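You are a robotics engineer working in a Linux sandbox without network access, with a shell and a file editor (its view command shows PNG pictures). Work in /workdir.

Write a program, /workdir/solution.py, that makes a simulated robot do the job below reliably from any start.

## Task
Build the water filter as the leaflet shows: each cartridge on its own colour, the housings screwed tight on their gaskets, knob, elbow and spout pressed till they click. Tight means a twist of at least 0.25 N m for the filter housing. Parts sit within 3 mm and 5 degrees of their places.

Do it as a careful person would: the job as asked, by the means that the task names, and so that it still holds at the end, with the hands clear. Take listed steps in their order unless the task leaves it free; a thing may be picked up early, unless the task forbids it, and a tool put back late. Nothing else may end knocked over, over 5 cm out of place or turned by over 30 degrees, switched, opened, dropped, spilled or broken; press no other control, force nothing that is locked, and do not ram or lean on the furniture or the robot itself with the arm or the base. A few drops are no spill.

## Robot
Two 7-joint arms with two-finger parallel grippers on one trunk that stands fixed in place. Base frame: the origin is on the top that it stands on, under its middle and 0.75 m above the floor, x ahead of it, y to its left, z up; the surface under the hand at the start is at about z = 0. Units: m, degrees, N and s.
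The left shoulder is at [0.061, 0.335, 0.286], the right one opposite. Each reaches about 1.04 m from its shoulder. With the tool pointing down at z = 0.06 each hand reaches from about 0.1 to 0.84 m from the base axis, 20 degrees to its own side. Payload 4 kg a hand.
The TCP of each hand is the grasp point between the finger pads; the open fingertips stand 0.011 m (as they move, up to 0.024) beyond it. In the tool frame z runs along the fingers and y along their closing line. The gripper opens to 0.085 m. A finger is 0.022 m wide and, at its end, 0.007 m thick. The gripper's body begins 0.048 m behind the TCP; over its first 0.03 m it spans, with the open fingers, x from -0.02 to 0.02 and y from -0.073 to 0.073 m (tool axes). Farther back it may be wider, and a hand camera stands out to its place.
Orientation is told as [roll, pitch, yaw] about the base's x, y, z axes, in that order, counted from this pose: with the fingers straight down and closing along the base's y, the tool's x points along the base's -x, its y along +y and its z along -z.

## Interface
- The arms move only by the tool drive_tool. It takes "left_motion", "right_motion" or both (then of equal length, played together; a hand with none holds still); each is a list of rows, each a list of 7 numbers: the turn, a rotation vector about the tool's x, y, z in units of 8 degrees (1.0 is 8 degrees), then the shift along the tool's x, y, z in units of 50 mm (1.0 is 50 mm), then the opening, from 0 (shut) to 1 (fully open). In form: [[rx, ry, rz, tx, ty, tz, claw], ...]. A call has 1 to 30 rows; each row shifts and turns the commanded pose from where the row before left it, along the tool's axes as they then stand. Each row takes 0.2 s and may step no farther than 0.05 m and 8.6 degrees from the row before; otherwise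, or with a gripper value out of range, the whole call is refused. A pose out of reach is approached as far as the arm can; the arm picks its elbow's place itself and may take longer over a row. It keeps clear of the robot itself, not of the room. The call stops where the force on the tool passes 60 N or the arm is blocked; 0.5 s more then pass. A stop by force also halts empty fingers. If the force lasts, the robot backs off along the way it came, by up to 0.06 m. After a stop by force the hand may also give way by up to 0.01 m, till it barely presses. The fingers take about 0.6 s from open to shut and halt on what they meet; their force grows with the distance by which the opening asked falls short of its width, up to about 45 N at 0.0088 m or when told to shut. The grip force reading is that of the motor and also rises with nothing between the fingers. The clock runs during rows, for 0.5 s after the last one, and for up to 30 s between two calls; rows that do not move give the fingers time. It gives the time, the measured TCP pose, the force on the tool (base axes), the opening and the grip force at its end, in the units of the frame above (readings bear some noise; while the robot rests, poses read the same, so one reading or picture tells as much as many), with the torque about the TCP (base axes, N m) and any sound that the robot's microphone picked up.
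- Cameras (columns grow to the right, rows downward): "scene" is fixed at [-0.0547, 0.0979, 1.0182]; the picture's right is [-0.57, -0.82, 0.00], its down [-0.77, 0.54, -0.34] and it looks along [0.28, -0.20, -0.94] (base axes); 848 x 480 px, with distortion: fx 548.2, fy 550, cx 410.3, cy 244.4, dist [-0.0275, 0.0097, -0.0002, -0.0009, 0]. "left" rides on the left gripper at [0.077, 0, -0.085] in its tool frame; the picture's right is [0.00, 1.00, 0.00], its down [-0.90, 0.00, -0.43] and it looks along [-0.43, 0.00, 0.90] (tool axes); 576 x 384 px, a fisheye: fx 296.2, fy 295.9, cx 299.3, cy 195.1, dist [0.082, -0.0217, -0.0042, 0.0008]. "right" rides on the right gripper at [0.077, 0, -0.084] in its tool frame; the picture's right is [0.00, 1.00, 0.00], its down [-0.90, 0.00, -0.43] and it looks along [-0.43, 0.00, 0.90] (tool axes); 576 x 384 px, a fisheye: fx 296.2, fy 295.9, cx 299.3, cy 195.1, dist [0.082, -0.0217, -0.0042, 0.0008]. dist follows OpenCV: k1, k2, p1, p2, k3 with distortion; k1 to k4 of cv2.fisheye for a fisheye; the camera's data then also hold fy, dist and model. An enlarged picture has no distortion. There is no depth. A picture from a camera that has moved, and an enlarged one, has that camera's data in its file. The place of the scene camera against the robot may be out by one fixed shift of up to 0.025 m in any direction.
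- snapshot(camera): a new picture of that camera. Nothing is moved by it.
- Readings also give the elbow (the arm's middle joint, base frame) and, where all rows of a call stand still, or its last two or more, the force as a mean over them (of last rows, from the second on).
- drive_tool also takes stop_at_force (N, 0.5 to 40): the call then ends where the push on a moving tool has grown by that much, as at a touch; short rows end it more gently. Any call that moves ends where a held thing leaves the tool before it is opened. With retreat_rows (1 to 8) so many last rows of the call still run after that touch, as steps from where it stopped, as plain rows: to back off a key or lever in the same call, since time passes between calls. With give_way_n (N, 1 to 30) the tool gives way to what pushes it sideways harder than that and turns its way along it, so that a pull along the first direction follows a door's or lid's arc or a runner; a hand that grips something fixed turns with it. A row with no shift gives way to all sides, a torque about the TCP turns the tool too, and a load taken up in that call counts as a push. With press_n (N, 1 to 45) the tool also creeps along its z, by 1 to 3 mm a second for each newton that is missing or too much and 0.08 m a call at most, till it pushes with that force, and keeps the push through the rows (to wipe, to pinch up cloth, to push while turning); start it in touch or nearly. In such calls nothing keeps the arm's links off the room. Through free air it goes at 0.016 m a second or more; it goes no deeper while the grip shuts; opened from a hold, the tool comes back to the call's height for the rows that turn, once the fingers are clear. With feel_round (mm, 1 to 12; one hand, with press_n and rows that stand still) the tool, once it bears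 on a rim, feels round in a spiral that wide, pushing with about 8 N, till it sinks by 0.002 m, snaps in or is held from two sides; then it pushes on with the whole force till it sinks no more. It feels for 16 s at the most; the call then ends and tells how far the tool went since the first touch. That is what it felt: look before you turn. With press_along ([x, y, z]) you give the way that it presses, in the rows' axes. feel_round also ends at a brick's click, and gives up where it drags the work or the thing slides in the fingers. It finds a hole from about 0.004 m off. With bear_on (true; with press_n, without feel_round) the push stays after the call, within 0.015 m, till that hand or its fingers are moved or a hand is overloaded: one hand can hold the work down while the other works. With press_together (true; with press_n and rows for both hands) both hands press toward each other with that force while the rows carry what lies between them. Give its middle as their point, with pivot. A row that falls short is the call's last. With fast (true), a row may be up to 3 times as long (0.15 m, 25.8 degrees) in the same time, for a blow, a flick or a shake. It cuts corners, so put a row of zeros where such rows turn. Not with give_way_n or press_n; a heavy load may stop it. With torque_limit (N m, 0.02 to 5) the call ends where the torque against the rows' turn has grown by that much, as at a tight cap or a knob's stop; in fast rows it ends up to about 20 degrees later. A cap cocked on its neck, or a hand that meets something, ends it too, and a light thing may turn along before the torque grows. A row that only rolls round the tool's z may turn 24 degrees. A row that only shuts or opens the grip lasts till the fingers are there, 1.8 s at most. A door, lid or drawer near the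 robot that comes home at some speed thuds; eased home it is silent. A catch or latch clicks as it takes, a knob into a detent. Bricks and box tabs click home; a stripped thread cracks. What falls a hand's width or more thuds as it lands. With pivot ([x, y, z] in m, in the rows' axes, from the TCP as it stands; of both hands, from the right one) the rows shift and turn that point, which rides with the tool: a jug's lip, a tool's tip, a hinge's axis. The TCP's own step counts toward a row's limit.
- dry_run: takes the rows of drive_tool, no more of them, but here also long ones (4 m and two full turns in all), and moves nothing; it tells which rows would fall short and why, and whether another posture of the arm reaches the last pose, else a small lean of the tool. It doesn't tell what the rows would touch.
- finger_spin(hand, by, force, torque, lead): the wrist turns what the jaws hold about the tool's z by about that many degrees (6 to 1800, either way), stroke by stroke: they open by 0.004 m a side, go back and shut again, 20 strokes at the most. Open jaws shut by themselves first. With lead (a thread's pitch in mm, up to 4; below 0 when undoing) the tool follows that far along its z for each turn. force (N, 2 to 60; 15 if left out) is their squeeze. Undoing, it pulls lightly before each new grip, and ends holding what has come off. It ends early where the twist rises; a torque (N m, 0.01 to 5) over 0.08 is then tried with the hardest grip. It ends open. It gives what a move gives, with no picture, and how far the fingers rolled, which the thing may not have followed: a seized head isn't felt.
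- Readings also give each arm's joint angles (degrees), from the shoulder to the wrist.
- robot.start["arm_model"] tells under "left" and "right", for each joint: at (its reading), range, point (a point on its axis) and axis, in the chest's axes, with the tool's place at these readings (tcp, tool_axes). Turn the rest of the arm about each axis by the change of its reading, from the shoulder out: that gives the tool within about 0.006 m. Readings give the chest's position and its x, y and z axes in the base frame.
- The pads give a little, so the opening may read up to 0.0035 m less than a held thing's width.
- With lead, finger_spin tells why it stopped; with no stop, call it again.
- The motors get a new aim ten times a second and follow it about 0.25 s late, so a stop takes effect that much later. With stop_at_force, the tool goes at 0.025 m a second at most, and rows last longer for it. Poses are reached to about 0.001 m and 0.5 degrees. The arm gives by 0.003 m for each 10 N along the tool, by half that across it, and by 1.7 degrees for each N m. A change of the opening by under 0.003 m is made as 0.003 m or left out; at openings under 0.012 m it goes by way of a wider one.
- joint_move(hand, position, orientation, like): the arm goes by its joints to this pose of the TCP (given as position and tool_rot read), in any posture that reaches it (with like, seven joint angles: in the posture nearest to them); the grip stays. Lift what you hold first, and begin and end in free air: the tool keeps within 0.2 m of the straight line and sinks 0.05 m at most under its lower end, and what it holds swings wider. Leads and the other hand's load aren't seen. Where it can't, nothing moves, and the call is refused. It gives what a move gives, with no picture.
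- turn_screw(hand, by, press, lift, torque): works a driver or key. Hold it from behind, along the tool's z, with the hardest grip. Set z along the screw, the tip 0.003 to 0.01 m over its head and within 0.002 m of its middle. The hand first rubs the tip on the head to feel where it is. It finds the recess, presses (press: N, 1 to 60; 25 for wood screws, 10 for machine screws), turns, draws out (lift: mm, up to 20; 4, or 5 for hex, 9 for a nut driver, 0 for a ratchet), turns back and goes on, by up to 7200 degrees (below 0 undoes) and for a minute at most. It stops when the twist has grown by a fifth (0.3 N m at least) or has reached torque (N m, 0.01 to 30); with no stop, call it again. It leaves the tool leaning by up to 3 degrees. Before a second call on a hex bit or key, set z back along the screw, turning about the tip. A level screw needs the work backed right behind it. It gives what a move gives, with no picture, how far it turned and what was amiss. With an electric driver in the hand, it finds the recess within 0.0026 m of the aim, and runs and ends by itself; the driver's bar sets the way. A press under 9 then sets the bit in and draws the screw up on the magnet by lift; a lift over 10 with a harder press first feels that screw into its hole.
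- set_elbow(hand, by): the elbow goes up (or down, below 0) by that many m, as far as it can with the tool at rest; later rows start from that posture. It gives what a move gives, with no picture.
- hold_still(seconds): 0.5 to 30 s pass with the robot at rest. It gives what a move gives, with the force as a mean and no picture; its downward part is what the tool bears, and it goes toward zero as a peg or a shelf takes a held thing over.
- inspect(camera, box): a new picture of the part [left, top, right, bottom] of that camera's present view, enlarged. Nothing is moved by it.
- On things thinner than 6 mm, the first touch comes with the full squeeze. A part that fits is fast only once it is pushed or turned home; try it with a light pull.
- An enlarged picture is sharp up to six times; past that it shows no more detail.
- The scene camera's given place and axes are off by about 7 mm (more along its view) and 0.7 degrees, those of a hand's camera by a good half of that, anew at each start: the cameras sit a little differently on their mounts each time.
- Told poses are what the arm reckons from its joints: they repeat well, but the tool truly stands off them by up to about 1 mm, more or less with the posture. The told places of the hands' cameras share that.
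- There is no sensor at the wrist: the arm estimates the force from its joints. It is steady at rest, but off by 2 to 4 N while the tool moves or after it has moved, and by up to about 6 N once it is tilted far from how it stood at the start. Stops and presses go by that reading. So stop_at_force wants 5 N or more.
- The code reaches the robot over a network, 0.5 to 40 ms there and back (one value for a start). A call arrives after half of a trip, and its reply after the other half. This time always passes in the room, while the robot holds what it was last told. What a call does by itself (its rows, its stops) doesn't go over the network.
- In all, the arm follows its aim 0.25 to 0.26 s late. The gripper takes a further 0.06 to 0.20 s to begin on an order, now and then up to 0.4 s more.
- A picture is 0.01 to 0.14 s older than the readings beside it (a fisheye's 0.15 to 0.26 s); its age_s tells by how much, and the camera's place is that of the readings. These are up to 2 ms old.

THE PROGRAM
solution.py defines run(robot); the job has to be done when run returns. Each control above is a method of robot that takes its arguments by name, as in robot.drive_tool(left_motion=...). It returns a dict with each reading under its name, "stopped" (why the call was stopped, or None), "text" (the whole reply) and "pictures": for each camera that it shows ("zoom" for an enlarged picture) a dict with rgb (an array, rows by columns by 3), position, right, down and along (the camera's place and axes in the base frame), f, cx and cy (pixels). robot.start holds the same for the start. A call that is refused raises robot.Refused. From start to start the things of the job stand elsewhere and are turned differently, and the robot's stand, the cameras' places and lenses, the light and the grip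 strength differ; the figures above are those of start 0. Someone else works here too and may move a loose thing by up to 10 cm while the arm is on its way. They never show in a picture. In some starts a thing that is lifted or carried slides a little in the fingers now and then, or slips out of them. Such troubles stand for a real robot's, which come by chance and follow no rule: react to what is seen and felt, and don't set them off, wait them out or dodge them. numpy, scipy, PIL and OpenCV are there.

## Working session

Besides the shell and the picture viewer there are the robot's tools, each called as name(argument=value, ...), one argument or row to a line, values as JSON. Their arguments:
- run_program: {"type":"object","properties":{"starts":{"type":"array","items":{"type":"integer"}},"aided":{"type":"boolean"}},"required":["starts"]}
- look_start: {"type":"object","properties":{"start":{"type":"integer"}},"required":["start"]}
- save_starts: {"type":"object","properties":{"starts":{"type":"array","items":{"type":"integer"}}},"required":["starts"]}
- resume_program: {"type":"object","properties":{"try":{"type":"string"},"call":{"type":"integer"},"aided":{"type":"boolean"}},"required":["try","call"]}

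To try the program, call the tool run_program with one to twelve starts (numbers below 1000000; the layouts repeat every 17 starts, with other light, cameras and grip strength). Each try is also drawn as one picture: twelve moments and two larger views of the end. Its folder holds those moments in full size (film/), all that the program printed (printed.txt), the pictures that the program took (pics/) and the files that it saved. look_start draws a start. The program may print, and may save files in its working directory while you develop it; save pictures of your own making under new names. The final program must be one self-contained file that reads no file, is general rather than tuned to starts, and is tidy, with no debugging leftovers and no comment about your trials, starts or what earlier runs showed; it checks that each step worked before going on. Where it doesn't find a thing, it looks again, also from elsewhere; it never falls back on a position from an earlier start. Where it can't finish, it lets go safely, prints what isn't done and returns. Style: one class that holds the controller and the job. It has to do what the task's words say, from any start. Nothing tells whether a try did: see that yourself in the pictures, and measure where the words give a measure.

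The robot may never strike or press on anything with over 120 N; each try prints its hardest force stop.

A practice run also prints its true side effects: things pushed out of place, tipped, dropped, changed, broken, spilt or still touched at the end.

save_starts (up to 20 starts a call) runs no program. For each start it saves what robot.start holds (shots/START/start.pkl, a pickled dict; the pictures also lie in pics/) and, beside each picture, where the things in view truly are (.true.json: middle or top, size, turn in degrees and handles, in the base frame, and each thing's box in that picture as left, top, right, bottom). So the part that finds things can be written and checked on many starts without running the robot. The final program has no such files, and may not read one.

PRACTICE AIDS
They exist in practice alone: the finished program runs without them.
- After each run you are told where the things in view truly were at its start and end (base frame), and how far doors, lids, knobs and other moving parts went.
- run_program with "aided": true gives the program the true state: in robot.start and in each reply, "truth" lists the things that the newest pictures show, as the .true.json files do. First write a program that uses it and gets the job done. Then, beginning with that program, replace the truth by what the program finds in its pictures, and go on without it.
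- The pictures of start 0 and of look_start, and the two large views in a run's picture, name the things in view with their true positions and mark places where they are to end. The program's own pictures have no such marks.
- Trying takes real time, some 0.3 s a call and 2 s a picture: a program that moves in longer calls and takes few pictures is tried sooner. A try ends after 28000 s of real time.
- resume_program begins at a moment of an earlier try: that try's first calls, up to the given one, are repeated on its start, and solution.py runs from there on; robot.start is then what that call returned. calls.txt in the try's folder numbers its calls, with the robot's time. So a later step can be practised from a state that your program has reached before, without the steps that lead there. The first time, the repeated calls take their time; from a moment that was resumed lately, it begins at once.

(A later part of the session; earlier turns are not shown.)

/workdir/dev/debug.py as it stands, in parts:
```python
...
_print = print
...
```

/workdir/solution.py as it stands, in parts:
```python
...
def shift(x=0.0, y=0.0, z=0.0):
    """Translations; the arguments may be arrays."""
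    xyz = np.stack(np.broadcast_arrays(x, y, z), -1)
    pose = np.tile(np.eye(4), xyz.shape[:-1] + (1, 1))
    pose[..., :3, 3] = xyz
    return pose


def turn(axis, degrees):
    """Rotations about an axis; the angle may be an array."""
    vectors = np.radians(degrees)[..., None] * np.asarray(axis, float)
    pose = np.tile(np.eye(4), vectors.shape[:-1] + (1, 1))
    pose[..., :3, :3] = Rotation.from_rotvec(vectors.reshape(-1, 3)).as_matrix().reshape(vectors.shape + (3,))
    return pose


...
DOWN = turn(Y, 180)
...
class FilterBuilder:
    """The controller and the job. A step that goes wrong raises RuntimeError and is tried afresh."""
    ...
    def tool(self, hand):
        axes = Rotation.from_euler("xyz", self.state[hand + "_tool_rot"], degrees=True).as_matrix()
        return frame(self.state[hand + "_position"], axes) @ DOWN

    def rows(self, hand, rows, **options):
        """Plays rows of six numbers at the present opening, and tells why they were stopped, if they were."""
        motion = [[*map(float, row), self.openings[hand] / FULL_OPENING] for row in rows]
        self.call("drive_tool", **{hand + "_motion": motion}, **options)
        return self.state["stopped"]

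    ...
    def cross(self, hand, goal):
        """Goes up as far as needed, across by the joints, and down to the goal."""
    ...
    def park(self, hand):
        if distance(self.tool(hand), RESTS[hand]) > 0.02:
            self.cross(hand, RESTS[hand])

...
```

```bash
cd /workdir/runs/013_start7 && awk '$1>=134 && $1<=236' log.txt | grep "      \. " | cut -c1-150 | sed 's/  */ /g' | awk 'NR<=22 || (NR>=40 && NR<=58) || NR>=60' | head -64; cat > /workdir/dev/fits.py <<'E'
import sys,cv2,numpy as np
run=sys.argv[1]; ns=sys.argv[3:]; nc=int(sys.argv[2])
ims=[cv2.resize(cv2.imread(f'{run}/fit{int(n):03d}.jpg'),(1600//max(nc,3),)*2,interpolation=cv2.INTER_AREA) for n in ns]
ims+=[ims[0]*0]*(-len(ims)%nc)
cv2.imwrite('/workdir/pics/a.png',np.vstack([np.hstack(ims[i:i+nc]) for i in range(0,len(ims),nc)]))
E
python3 /workdir/dev/fits.py . 4 2 5 8 13 16 18 19 21
```

```text
 135.3 . d r 1 [435.2, -38.5, 99.4] F [-0.8, 0.9, -0.8] T 0.07 w 0.0352 q [-1, 32] 
 136.0 . d r 1 [435.7, -37.8, 99.3] F [-0.3, 0.5, -1.3] T 0.05 w 0.0352 q [-1, 32] 
 136.7 . d r 1 [435.6, -37.9, 99.2] F [-0.5, 0.4, -1.0] T -0.08 w 0.0352 q [-1, 31] 
 137.4 . d r 1 [435.6, -38.9, 99.5] F [-1.5, 1.6, -0.3] T 0.03 w 0.0352 q [-1, 32] 
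 137.4 . settled (-0.7 0.1 0.3|0.4 0.1 0.1)
 140.9 . d r 25 [435.5, -38.0, 89.1] F [-1.9, 0.5, -0.1] T -0.26 w 0.0352 q [-1, 32] 7 stopped in row 15 (right hand): the force on the tool cha
 141.8 . d r 2 [435.6, -37.9, 89.1] F [-2.8, -0.4, 1.9] T -0.26 w 0.0352 q [-1, 32] 
 142.7 . d r 2 [435.5, -37.9, 89.0] F [-3.4, -1.2, 6.0] T -0.19 w 0.0352 q [-1, 32] 
 143.6 . d r 2 [435.4, -38.2, 84.2] F [-3.3, 0.6, -0.5] T 0.05 w 0.0352 q [-1, 31] 
 144.5 . d r 2 [435.2, -38.5, 83.4] F [-3.0, 0.0, -0.6] T 0.04 w 0.0352 q [-1, 31] 
 145.4 . d r 2 [435.1, -38.3, 81.2] F [-2.6, 0.0, -0.2] T 0.06 w 0.0352 q [-1, 31] 
 146.3 . d r 2 [435.1, -38.5, 79.6] F [-3.7, 1.1, 0.0] T 0.09 w 0.0352 q [-1, 31] 
 147.2 . d r 2 [434.9, -38.2, 78.2] F [-2.9, 0.5, -0.1] T 0.12 w 0.0352 q [-1, 31] 
 148.1 . d r 2 [435.2, -38.4, 77.5] F [-3.4, 1.2, 0.1] T 0.03 w 0.0352 q [-1, 31] 
 149.0 . d r 2 [435.3, -38.3, 77.3] F [-4.2, 0.7, 4.0] T 0.04 w 0.0352 q [-1, 31] 
 149.9 . d r 2 [435.3, -38.4, 77.3] F [-3.7, 1.4, 5.8] T 0.04 w 0.0352 q [-1, 31] 
 150.8 . d r 2 [435.3, -38.4, 77.2] F [-4.3, 1.0, 9.4] T 0.04 w 0.0352 q [-1, 31] 
 151.7 . d r 2 [435.4, -38.3, 77.1] F [-4.7, 0.7, 11.3] T 0.03 w 0.0352 q [-1, 31] 
 152.6 . d r 2 [435.4, -38.2, 77.0] F [-5.5, 0.0, 15.0] T 0.05 w 0.0352 q [-1, 31] 
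 153.5 . d r 2 [435.6, -38.2, 76.9] F [-5.8, -0.3, 17.0] T 0.04 w 0.0352 q [-1, 31] 
 154.4 . d r 2 [435.8, -38.0, 76.8] F [-6.1, -0.5, 18.8] T 0.03 w 0.0352 q [-1, 31] 
 155.3 . d r 2 [435.9, -37.9, 76.6] F [-6.0, -0.1, 22.5] T 0.04 w 0.0352 q [-1, 31] 
 176.4 . d r 6 [357.2, -361.6, 33.6] F [0.0, 1.7, -0.2] T 0.0 w 0.0396 q [0, 5] 8 
 178.3 . d r 1 [357.0, -361.8, 36.0] F [-0.3, 2.1, -0.1] T 0.0 w 0.0396 q [0, 6] 
 178.3 . settled (-0.2 -0.1 -0.4|0.3 0.1 0.0)
 180.1 . d r 3 [357.1, -361.9, 36.0] F [-0.5, 2.2, 0.0] T -0.05 w 0.0259 q [0, 6] 
 181.9 . d r 7 [357.5, -362.0, 67.0] F [0.7, 3.2, -2.2] T -0.09 w 0.0259 q [0, 6] 20 
 183.2 . d r 3 [357.0, -361.8, 119.3] F [-0.6, 0.7, -0.1] T -0.06 w 0.0259 q [0, 6] 
 185.1 . j r 0 [425.8, -198.3, 120.2] F [0.0, 1.7, -1.6] T -0.07 w 0.0255 q [0, 17] 
 187.1 . d r 1 [424.2, -198.9, 119.0] F [-0.2, 2.3, -0.4] T -0.09 w 0.0255 q [0, 18] 
 188.6 . d r 5 [424.8, -198.1, 95.4] F [0.1, 0.1, -0.2] T 0.07 w 0.0255 q [0, 17] 8 
 190.5 . d r 1 [425.3, -198.0, 95.4] F [0.2, 0.9, -0.1] T -0.11 w 0.0255 q [0, 17] 
 191.2 . d r 1 [424.5, -198.8, 95.5] F [1.0, 1.0, -0.1] T -0.04 w 0.0255 q [0, 17] 
 191.9 . d r 1 [424.5, -198.8, 95.5] F [1.0, 1.0, -0.1] T -0.06 w 0.0252 q [0, 17] 
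 192.6 . d r 1 [425.0, -197.9, 95.5] F [0.8, 0.1, -0.2] T -0.17 w 0.0252 q [0, 16] 
 192.6 . settled (0.4 -0.3 -0.2|-0.4 0.1 -0.2)
 195.5 . d r 23 [425.5, -197.8, 86.8] F [-0.4, 0.6, 1.4] T 0.14 w 0.0252 q [0, 16] 7 stopped in row 12 (right hand): the force on the tool chang
 199.8 . d r 2 [424.0, -198.5, 75.1] F [0.6, 0.5, 2.7] T -0.02 w 0.0252 q [0, 16] 10 4 stopped in row 2 (right hand): it sank and bears again, o
 200.7 . d r 2 [424.4, -198.5, 75.0] F [-0.2, 0.0, 6.8] T -0.02 w 0.0252 q [0, 16] 
 201.6 . d r 2 [424.5, -198.6, 75.0] F [-0.9, -0.2, 9.2] T -0.02 w 0.0252 q [0, 16] 
 202.5 . d r 2 [424.5, -198.6, 74.9] F [-1.4, -0.4, 11.5] T -0.03 w 0.0252 q [0, 16] 
 204.3 . d r 2 [424.6, -198.4, 74.6] F [-3.1, -1.1, 18.3] T -0.02 w 0.0252 q [0, 16] 
 205.2 . d r 2 [424.6, -198.4, 74.6] F [-3.6, -1.2, 20.6] T -0.01 w 0.0252 q [0, 16] 
 206.1 . d r 2 [424.2, -198.9, 73.5] F [-4.9, -1.4, 23.2] T 0.01 w 0.0252 q [0, 16] heard: snap
 206.8 . d r 1 [424.2, -198.8, 73.5] F [-1.5, -1.3, 7.5] T 0.04 w 0.0252 q [0, 16] 
 207.5 . d r 1 [424.2, -198.9, 73.5] F [-0.7, -1.5, 3.2] T 0.12 w 0.0252 q [0, 17] 
 208.8 . d r 3 [424.7, -198.1, 73.6] F [0.2, 1.2, 1.8] T 0.02 w 0.0403 q [0, 16] 
 209.9 . d r 3 [424.5, -198.3, 104.2] F [0.1, 2.0, -1.0] T -0.11 w 0.0403 q [0, 16] 
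 212.6 . d r 2 [424.9, -198.3, 140.1] F [-0.8, 1.1, -0.4] T -0.17 w 0.0403 q [0, 16] 
 214.8 . j r 0 [356.1, 58.3, 139.7] F [0.5, 0.5, 0.2] T -0.18 w 0.0403 q [-1, 7] 
 216.1 . d r 4 [356.8, 57.5, 53.5] F [-0.3, 1.6, -1.5] T -0.13 w 0.0403 q [-1, 6] 
 217.4 . d r 3 [356.8, 57.5, 53.5] F [-0.2, 1.6, -1.6] T -0.13 w 0.0204 q [-1, 6] 
 219.3 . d r 1 [356.0, 58.2, 53.3] F [-0.1, 1.6, -1.6] T -0.15 w 0.0204 q [-1, 6] 
 220.0 . d r 1 [356.8, 57.5, 53.2] F [-0.2, 1.6, -2.1] T -0.02 w 0.0204 q [-2, 7] 
 220.7 . d r 1 [355.6, 57.8, 54.0] F [-0.7, 1.1, -0.7] T -0.17 w 0.0204 q [-1, 6] 
 221.4 . d r 1 [356.3, 57.2, 53.9] F [-0.7, 0.7, -0.6] T -0.2 w 0.0204 q [-1, 6] 
 221.4 . settled (-0.3 0.4 -0.4|-0.1 -0.2 -0.0)
 222.7 . d r 4 [356.3, 57.5, 35.8] F [0.9, 1.7, -0.6] T -0.04 w 0.0204 q [-2, 6] 8 
 223.7 . settled (0.1 0.2 -0.0|0.3 0.1 -0.0)
 225.2 . d r 3 [356.2, 57.5, 36.2] F [1.2, 1.8, -0.4] T -0.06 w 0.0059 q [-2, 6] 
 227.1 . d r 7 [356.6, 58.3, 65.7] F [-0.4, 1.7, 0.3] T -0.16 w 0.0059 q [-2, 6] 20 
 228.3 . d r 3 [356.0, 57.4, 140.2] F [0.5, 2.1, -0.4] T -0.04 w 0.0059 q [-2, 6] 
 229.8 . j r 0 [375.6, -82.5, 140.0] F [-0.4, 1.7, -2.0] T -0.13 w 0.0059 q [0, 12] 
 230.7 . d r 2 [375.7, -82.5, 103.9] F [-0.4, 1.2, 0.0] T 0.06 w 0.0059 q [0, 12] 
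```

View /workdir/pics/a.png

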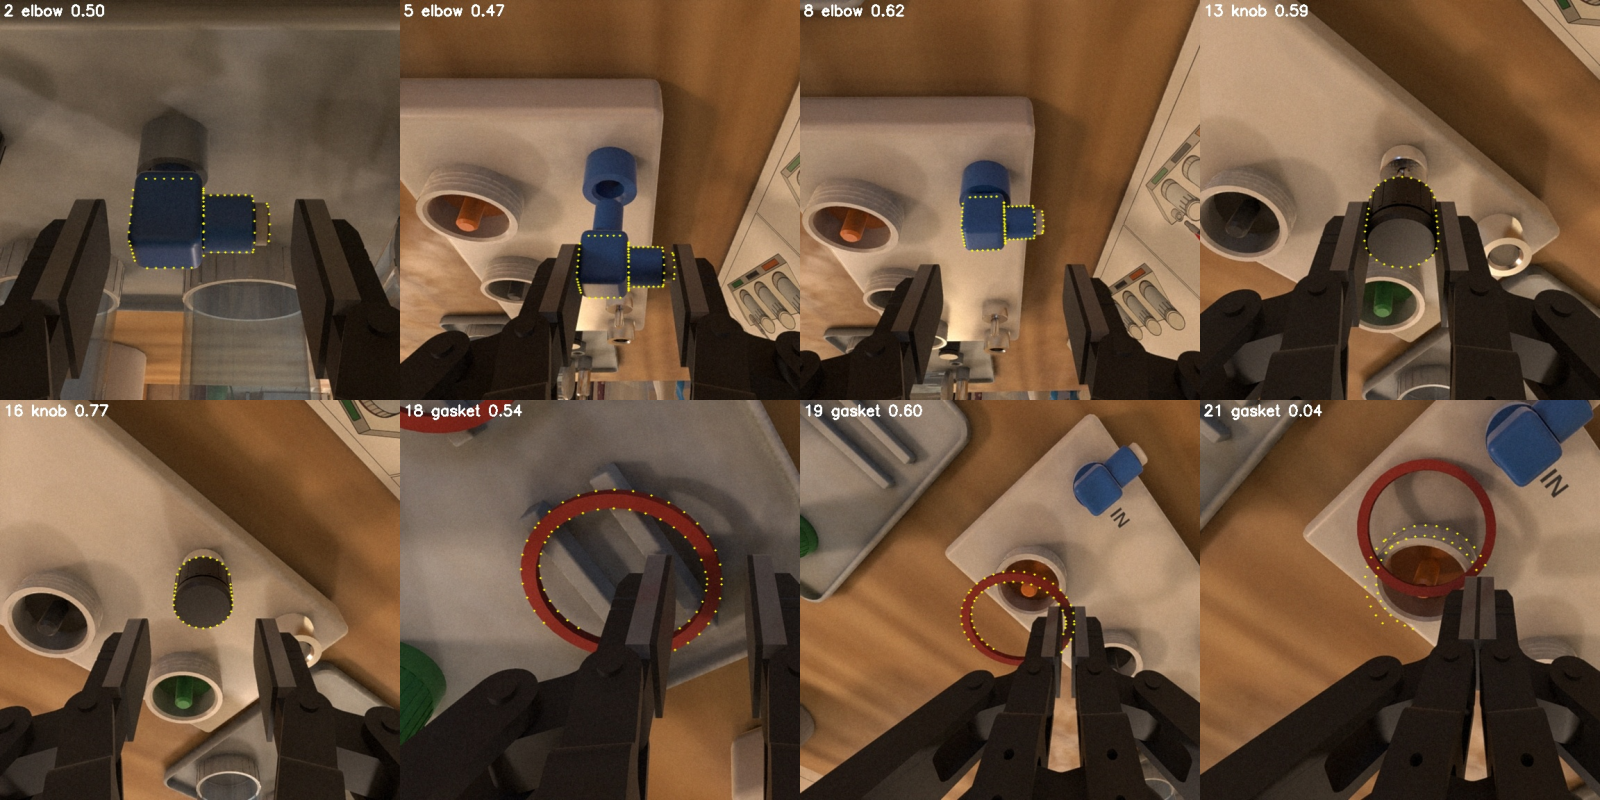

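```bash
cd /workdir/runs/013_start7 && awk '$1>=229 && $1<=236 || $1>=274 && $1<=284 || $1>=304 && $1<=309|| $1>=317 && $1<=328' log.txt | grep "      \. " | cut -c1-150 | sed 's/  */ /g'; grep -h -A3 -E "^(grip|lift)" ../008_start2/log.txt | head -8 | cut -c1-150
cd /workdir; cat > dev/x1.py <<'E'
def run(robot):
    J=_S.job=FilterBuilder(robot); h='right'; J.park('left')
    G=shift(.3,-.05,.25)@turn(Z,200)@DOWN; J.cross(h,G); out=open('x.txt','w')
    def st(d,n=1,**k):
        a=J.tool(h); J.rows(h,[[0,0,0,*(np.array(d)/1e3/n@G[:3,:3]/.05)]]*n,**k); st.sum=st.sum+np.array(d)
        _print(d,n,'err',((J.tool(h)[:3,3]-G[:3,3])*1e3-st.sum).round(1),J.state['right_tool_rot'],file=out)
    st.sum=np.zeros(3)
    for d in [(0,0,0)]*2+[(.2,0,0)]*6+[(-.2,0,0)]*6+[(0,0,0)]+[(0,0,-2)]*5+[(0,0,10),(0,0,-10),(0,0,10),(0,0,-10)]: st(d)
    for i in range(3): st((0,0,10)); st((0,0,-10),10)
E
(cat src/[a-e]_*.py dev/debug.py dev/x1.py) > solution.py
```

```text
 229.8 . j r 0 [375.6, -82.5, 140.0] F [-0.4, 1.7, -2.0] T -0.13 w 0.0059 q [0, 12] 
 230.7 . d r 2 [375.7, -82.5, 103.9] F [-0.4, 1.2, 0.0] T 0.06 w 0.0059 q [0, 12] 
 233.4 . d r 6 [375.5, -82.3, 81.8] F [-0.1, 0.6, 0.0] T -0.01 w 0.0 q [0, 11] 8 stopped in row 5 (right hand): the held thing left the tool; th
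 234.3 . d r 2 [376.0, -81.8, 77.1] F [-0.5, 0.8, 0.5] T -0.06 w 0.0 q [0, 11] 8 
 275.1 . d l 4 [360.6, 229.0, 36.5] F [-0.3, -0.9, 0.7] T -0.05 w 0.0207 q [3, -85] 8 
 277.0 . d l 1 [360.9, 229.5, 36.5] F [0.4, -0.3, 0.1] T -0.02 w 0.0207 q [2, -84] 
 277.7 . d l 1 [360.7, 229.5, 36.4] F [1.0, -0.8, -0.6] T 0.02 w 0.0207 q [2, -85] 
 277.7 . settled (0.2 -0.1 0.2|-0.2 0.1 0.2)
 279.2 . d l 3 [360.7, 229.5, 36.4] F [0.6, -0.8, -0.6] T -0.08 w 0.0059 q [2, -85] 
 280.9 . d l 6 [361.1, 229.9, 67.0] F [-0.2, 0.1, -0.7] T -0.16 w 0.0059 q [1, -87] 20 
 282.3 . d l 3 [360.7, 229.1, 139.8] F [0.5, 0.1, 0.2] T -0.08 w 0.0059 q [2, -88] 
 283.4 . j l 0 [361.1, 227.4, 139.6] F [-0.1, -1.1, -0.6] T -0.06 w 0.0 q [2, -87] stopped (left hand): the held thing left the tool; the comman
 304.8 . settled (0.1 0.3 -0.3|0.2 0.1 -0.2)
 306.5 . d l 3 [322.9, 132.4, 38.8] F [1.1, 0.3, 5.0] T -0.07 w 0.0 q [0, -8] 
 308.2 . d l 3 [323.0, 132.4, 38.8] F [0.8, -0.4, -0.3] T -0.12 w 0.0207 q [0, -8] 
 317.4 . d l 4 [329.3, 130.2, 36.6] F [0.6, 1.2, -0.1] T 0.02 w 0.0207 q [0, -26] 8 
 318.4 . settled (-0.4 -0.1 -0.0|0.0 0.1 0.2)
 320.1 . d l 3 [329.6, 130.0, 37.0] F [0.1, 0.7, 0.8] T -0.03 w 0.0059 q [0, -26] 
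 322.0 . d l 7 [329.4, 130.0, 67.0] F [-0.8, 1.0, -1.0] T -0.17 w 0.0059 q [0, -27] 20 
 323.3 . d l 3 [329.7, 129.9, 140.0] F [0.4, 1.3, -1.2] T -0.09 w 0.0059 q [0, -27] 
 325.4 . j l 0 [339.6, -85.3, 139.6] F [-0.1, -0.4, 0.7] T -0.04 w 0.0059 q [-1, -16] 
 326.3 . d l 2 [340.6, -84.2, 104.3] F [-0.4, -0.2, 0.0] T -0.07 w 0.0059 q [-1, -16] 
grip t 62.7 [0.2545, -0.5034, 0.1006] [0.1, -0.1, 148.1] F [-1.1, -2.4, -1.1] Tz -0.11 w 0.0 34.9  
jm t 69.0 [0.2764, -0.1014, 0.2621] [0.2, -0.2, -140.1] F [0.5, -1.1, 0.6] Tz -0.13 w 0.0 35.5  
fine t 70.7 [0.2772, -0.1022, 0.2221] [0.2, 0.2, -140.2] F [1.2, 0.3, 1.0] Tz -0.12 w 0.0 35.4  
fine t 72.4 [0.2765, -0.1017, 0.1466] [-0.3, 0.3, -139.7] F [0.8, -1.8, -0.6] Tz -0.26 w 0.0 35.4  
--
grip t 93.4 [0.277, -0.0998, 0.1393] [-0.3, 0.3, -139.6] F [-1.8, 0.1, 7.8] Tz -0.09 w 0.0 36.1  
turn t 96.6 [0.2777, -0.1012, 0.1391] [-0.2, 0.1, 160.2] F [0.0, -3.2, 7.8] Tz 0.02 w 0.0 36.5  
turn t 98.8 [0.2788, -0.1006, 0.1391] [-0.4, -0.5, 100.2] F [2.7, -1.3, 7.1] Tz -0.03 w 0.0 39.0  
```

run_program(
  starts=[7],
  aided=true,
)

```text
start 7: the program ran to its end; ended at 40 s after 32 calls; force stops 0; side effects: none; picture: runs/014_start7/film.png
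truly, at the start (base frame, m): water filter base middle [0.384, -0.154, 0.028], turned -91.0 degrees; housing gasket middle [0.335, 0.071, 0.014], turned -1.0 degrees; sediment cartridge middle [0.236, 0.157, 0.047], turned -1.0 degrees; housing gasket middle [0.336, 0.155, 0.014], turned -1.0 degrees; carbon cartridge middle [0.238, 0.241, 0.047], turned -1.0 degrees; housing gasket middle [0.338, 0.239, 0.014], turned -1.0 degrees; mineral cartridge middle [0.235, 0.073, 0.047], turned -1.0 degrees; filter housing middle [0.256, -0.365, 0.054], turned 179.0 degrees; filter housing middle [0.254, -0.451, 0.054], turned 179.0 degrees; filter housing middle [0.286, -0.522, 0.032], turned -76.0 degrees; swivel spout middle [0.355, -0.533, 0.073], turned 179.0 degrees; inlet elbow middle [0.357, -0.435, 0.023], turned 179.0 degrees; tap knob middle [0.358, -0.362, 0.015], turned 179.0 degrees; filter housing tray middle [0.306, -0.451, 0.011], turned 179.0 degrees; water filter leaflet middle [0.609, -0.178, 0.133], turned -90.0 degrees; spray bottle trigger middle [0.5, -0.799, 0.097], turned to -0.0 degrees (shut 0.0, open 20.0)
truly, at the end (base frame, m): water filter base middle [0.384, -0.154, 0.028], turned -91.0 degrees; housing gasket middle [0.335, 0.071, 0.014], turned -1.0 degrees; sediment cartridge middle [0.236, 0.157, 0.047], turned -1.0 degrees; housing gasket middle [0.336, 0.155, 0.014], turned -1.0 degrees; carbon cartridge middle [0.238, 0.241, 0.047], turned -1.0 degrees; housing gasket middle [0.338, 0.239, 0.014], turned -1.0 degrees; mineral cartridge middle [0.235, 0.073, 0.047], turned -1.0 degrees; filter housing middle [0.256, -0.365, 0.054], turned 179.0 degrees; filter housing middle [0.254, -0.451, 0.054], turned 179.0 degrees; filter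 housing middle [0.286, -0.522, 0.032], turned -76.0 degrees; swivel spout middle [0.355, -0.533, 0.073], turned 179.0 degrees; inlet elbow middle [0.357, -0.435, 0.023], turned 179.0 degrees; tap knob middle [0.358, -0.362, 0.015], turned 179.0 degrees; filter cartridge tray middle [0.294, 0.156, 0.006], turned -1.0 degrees; water filter leaflet middle [0.609, -0.178, 0.133], turned -90.0 degrees
truly, parts that move: spray bottle trigger turns from 0 (shut) to 20 (open) degrees: -0 at the start, -0 to -0 on the way, -0 at the end
```

```bash
cd /workdir; ls; ls runs | tail; cat runs/014_start7/x.txt; cat dev/x1.py; wc -l src/*.py
```

```text
all.txt
dev
lst.py
pics
runs
shots
solution.py
src
start0
011_start0
011_start11
011_start15
011_start8
012_start18
012_start21
012_start26
012_start29
013_start7
014_start7
(0, 0, 0) 1 err [-0.2 -0.3 -0.1] [0.1, -0.1, -160.0]
(0, 0, 0) 1 err [-0.2 -0.3 -0.2] [0.1, -0.1, -160.0]
(0.2, 0, 0) 1 err [-0.4 -0.3 -0.2] [0.1, -0.1, -160.0]
(0.2, 0, 0) 1 err [-0.6 -0.3 -0.2] [0.1, -0.1, -160.0]
(0.2, 0, 0) 1 err [-0.8 -0.3 -0.2] [0.1, -0.1, -160.0]
(0.2, 0, 0) 1 err [-0.2  0.4 -0.5] [0.1, -0.1, -160.0]
(0.2, 0, 0) 1 err [ 0.5 -0.3  0.2] [0.1, 0.0, -160.0]
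(0.2, 0, 0) 1 err [ 0.2 -0.3  0.2] [0.1, -0.1, -160.0]
(-0.2, 0, 0) 1 err [ 0.4 -0.3  0.2] [0.1, -0.1, -160.0]
(-0.2, 0, 0) 1 err [ 0.6 -0.3  0.2] [0.1, -0.1, -160.0]
(-0.2, 0, 0) 1 err [ 0.8 -0.3  0.2] [0.1, -0.1, -160.0]
(-0.2, 0, 0) 1 err [0.2 0.5 0.3] [0.1, -0.1, -160.0]
(-0.2, 0, 0) 1 err [0.5 0.5 0.3] [0.1, -0.1, -160.0]
(-0.2, 0, 0) 1 err [0.3 0.  0.3] [0.1, 0.0, -160.0]
(0, 0, 0) 1 err [0.3 0.  0.1] [0.1, -0.1, -160.0]
(0, 0, -2) 1 err [-0.  -0.1  0.2] [0.2, -0.1, -160.0]
(0, 0, -2) 1 err [ 0.2 -0.1  0.1] [0.1, -0.1, -160.0]
(0, 0, -2) 1 err [ 0.2 -0.2 -0.3] [0.1, -0.1, -160.0]
(0, 0, -2) 1 err [ 0.1  0.1 -0.4] [0.2, -0.1, -160.0]
(0, 0, -2) 1 err [-0.  -0.4  0.1] [0.1, -0.1, -160.0]
(0, 0, 10) 1 err [-0.2 -0.4  0.2] [0.1, 0.0, -160.0]
(0, 0, -10) 1 err [-0.1 -0.4 -0.4] [0.2, -0.1, -160.0]
(0, 0, 10) 1 err [-0.2 -0.5  0.4] [0.1, 0.0, -160.0]
(0, 0, -10) 1 err [-0.2 -0.3 -0.7] [0.2, -0.1, -160.0]
(0, 0, 10) 1 err [-0.1 -0.1  0.5] [0.1, 0.0, -160.0]
(0, 0, -10) 10 err [-0.2 -0.2 -0.4] [0.2, -0.1, -160.0]
(0, 0, 10) 1 err [-0.3 -0.1  0.1] [0.1, 0.0, -160.0]
(0, 0, -10) 10 err [ 0.1  0.4 -0.4] [0.2, -0.1, -160.0]
(0, 0, 10) 1 err [-0.4 -0.2  0.6] [0.1, 0.0, -160.0]
(0, 0, -10) 10 err [-0.3  0.  -0.6] [0.2, -0.1, -160.0]
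def run(robot):
    J=_S.job=FilterBuilder(robot); h='right'; J.park('left')
    G=shift(.3,-.05,.25)@turn(Z,200)@DOWN; J.cross(h,G); out=open('x.txt','w')
    def st(d,n=1,**k):
        a=J.tool(h); J.rows(h,[[0,0,0,*(np.array(d)/1e3/n@G[:3,:3]/.05)]]*n,**k); st.sum=st.sum+np.array(d)
        _print(d,n,'err',((J.tool(h)[:3,3]-G[:3,3])*1e3-st.sum).round(1),J.state['right_tool_rot'],file=out)
    st.sum=np.zeros(3)
    for d in [(0,0,0)]*2+[(.2,0,0)]*6+[(-.2,0,0)]*6+[(0,0,0)]+[(0,0,-2)]*5+[(0,0,10),(0,0,-10),(0,0,10),(0,0,-10)]: st(d)
    for i in range(3): st((0,0,10)); st((0,0,-10),10)
  186 src/a_geom.py
  230 src/b_wire.py
  198 src/c_parts.py
   32 src/d_space.py
  625 src/e_job.py
 1271 total
```

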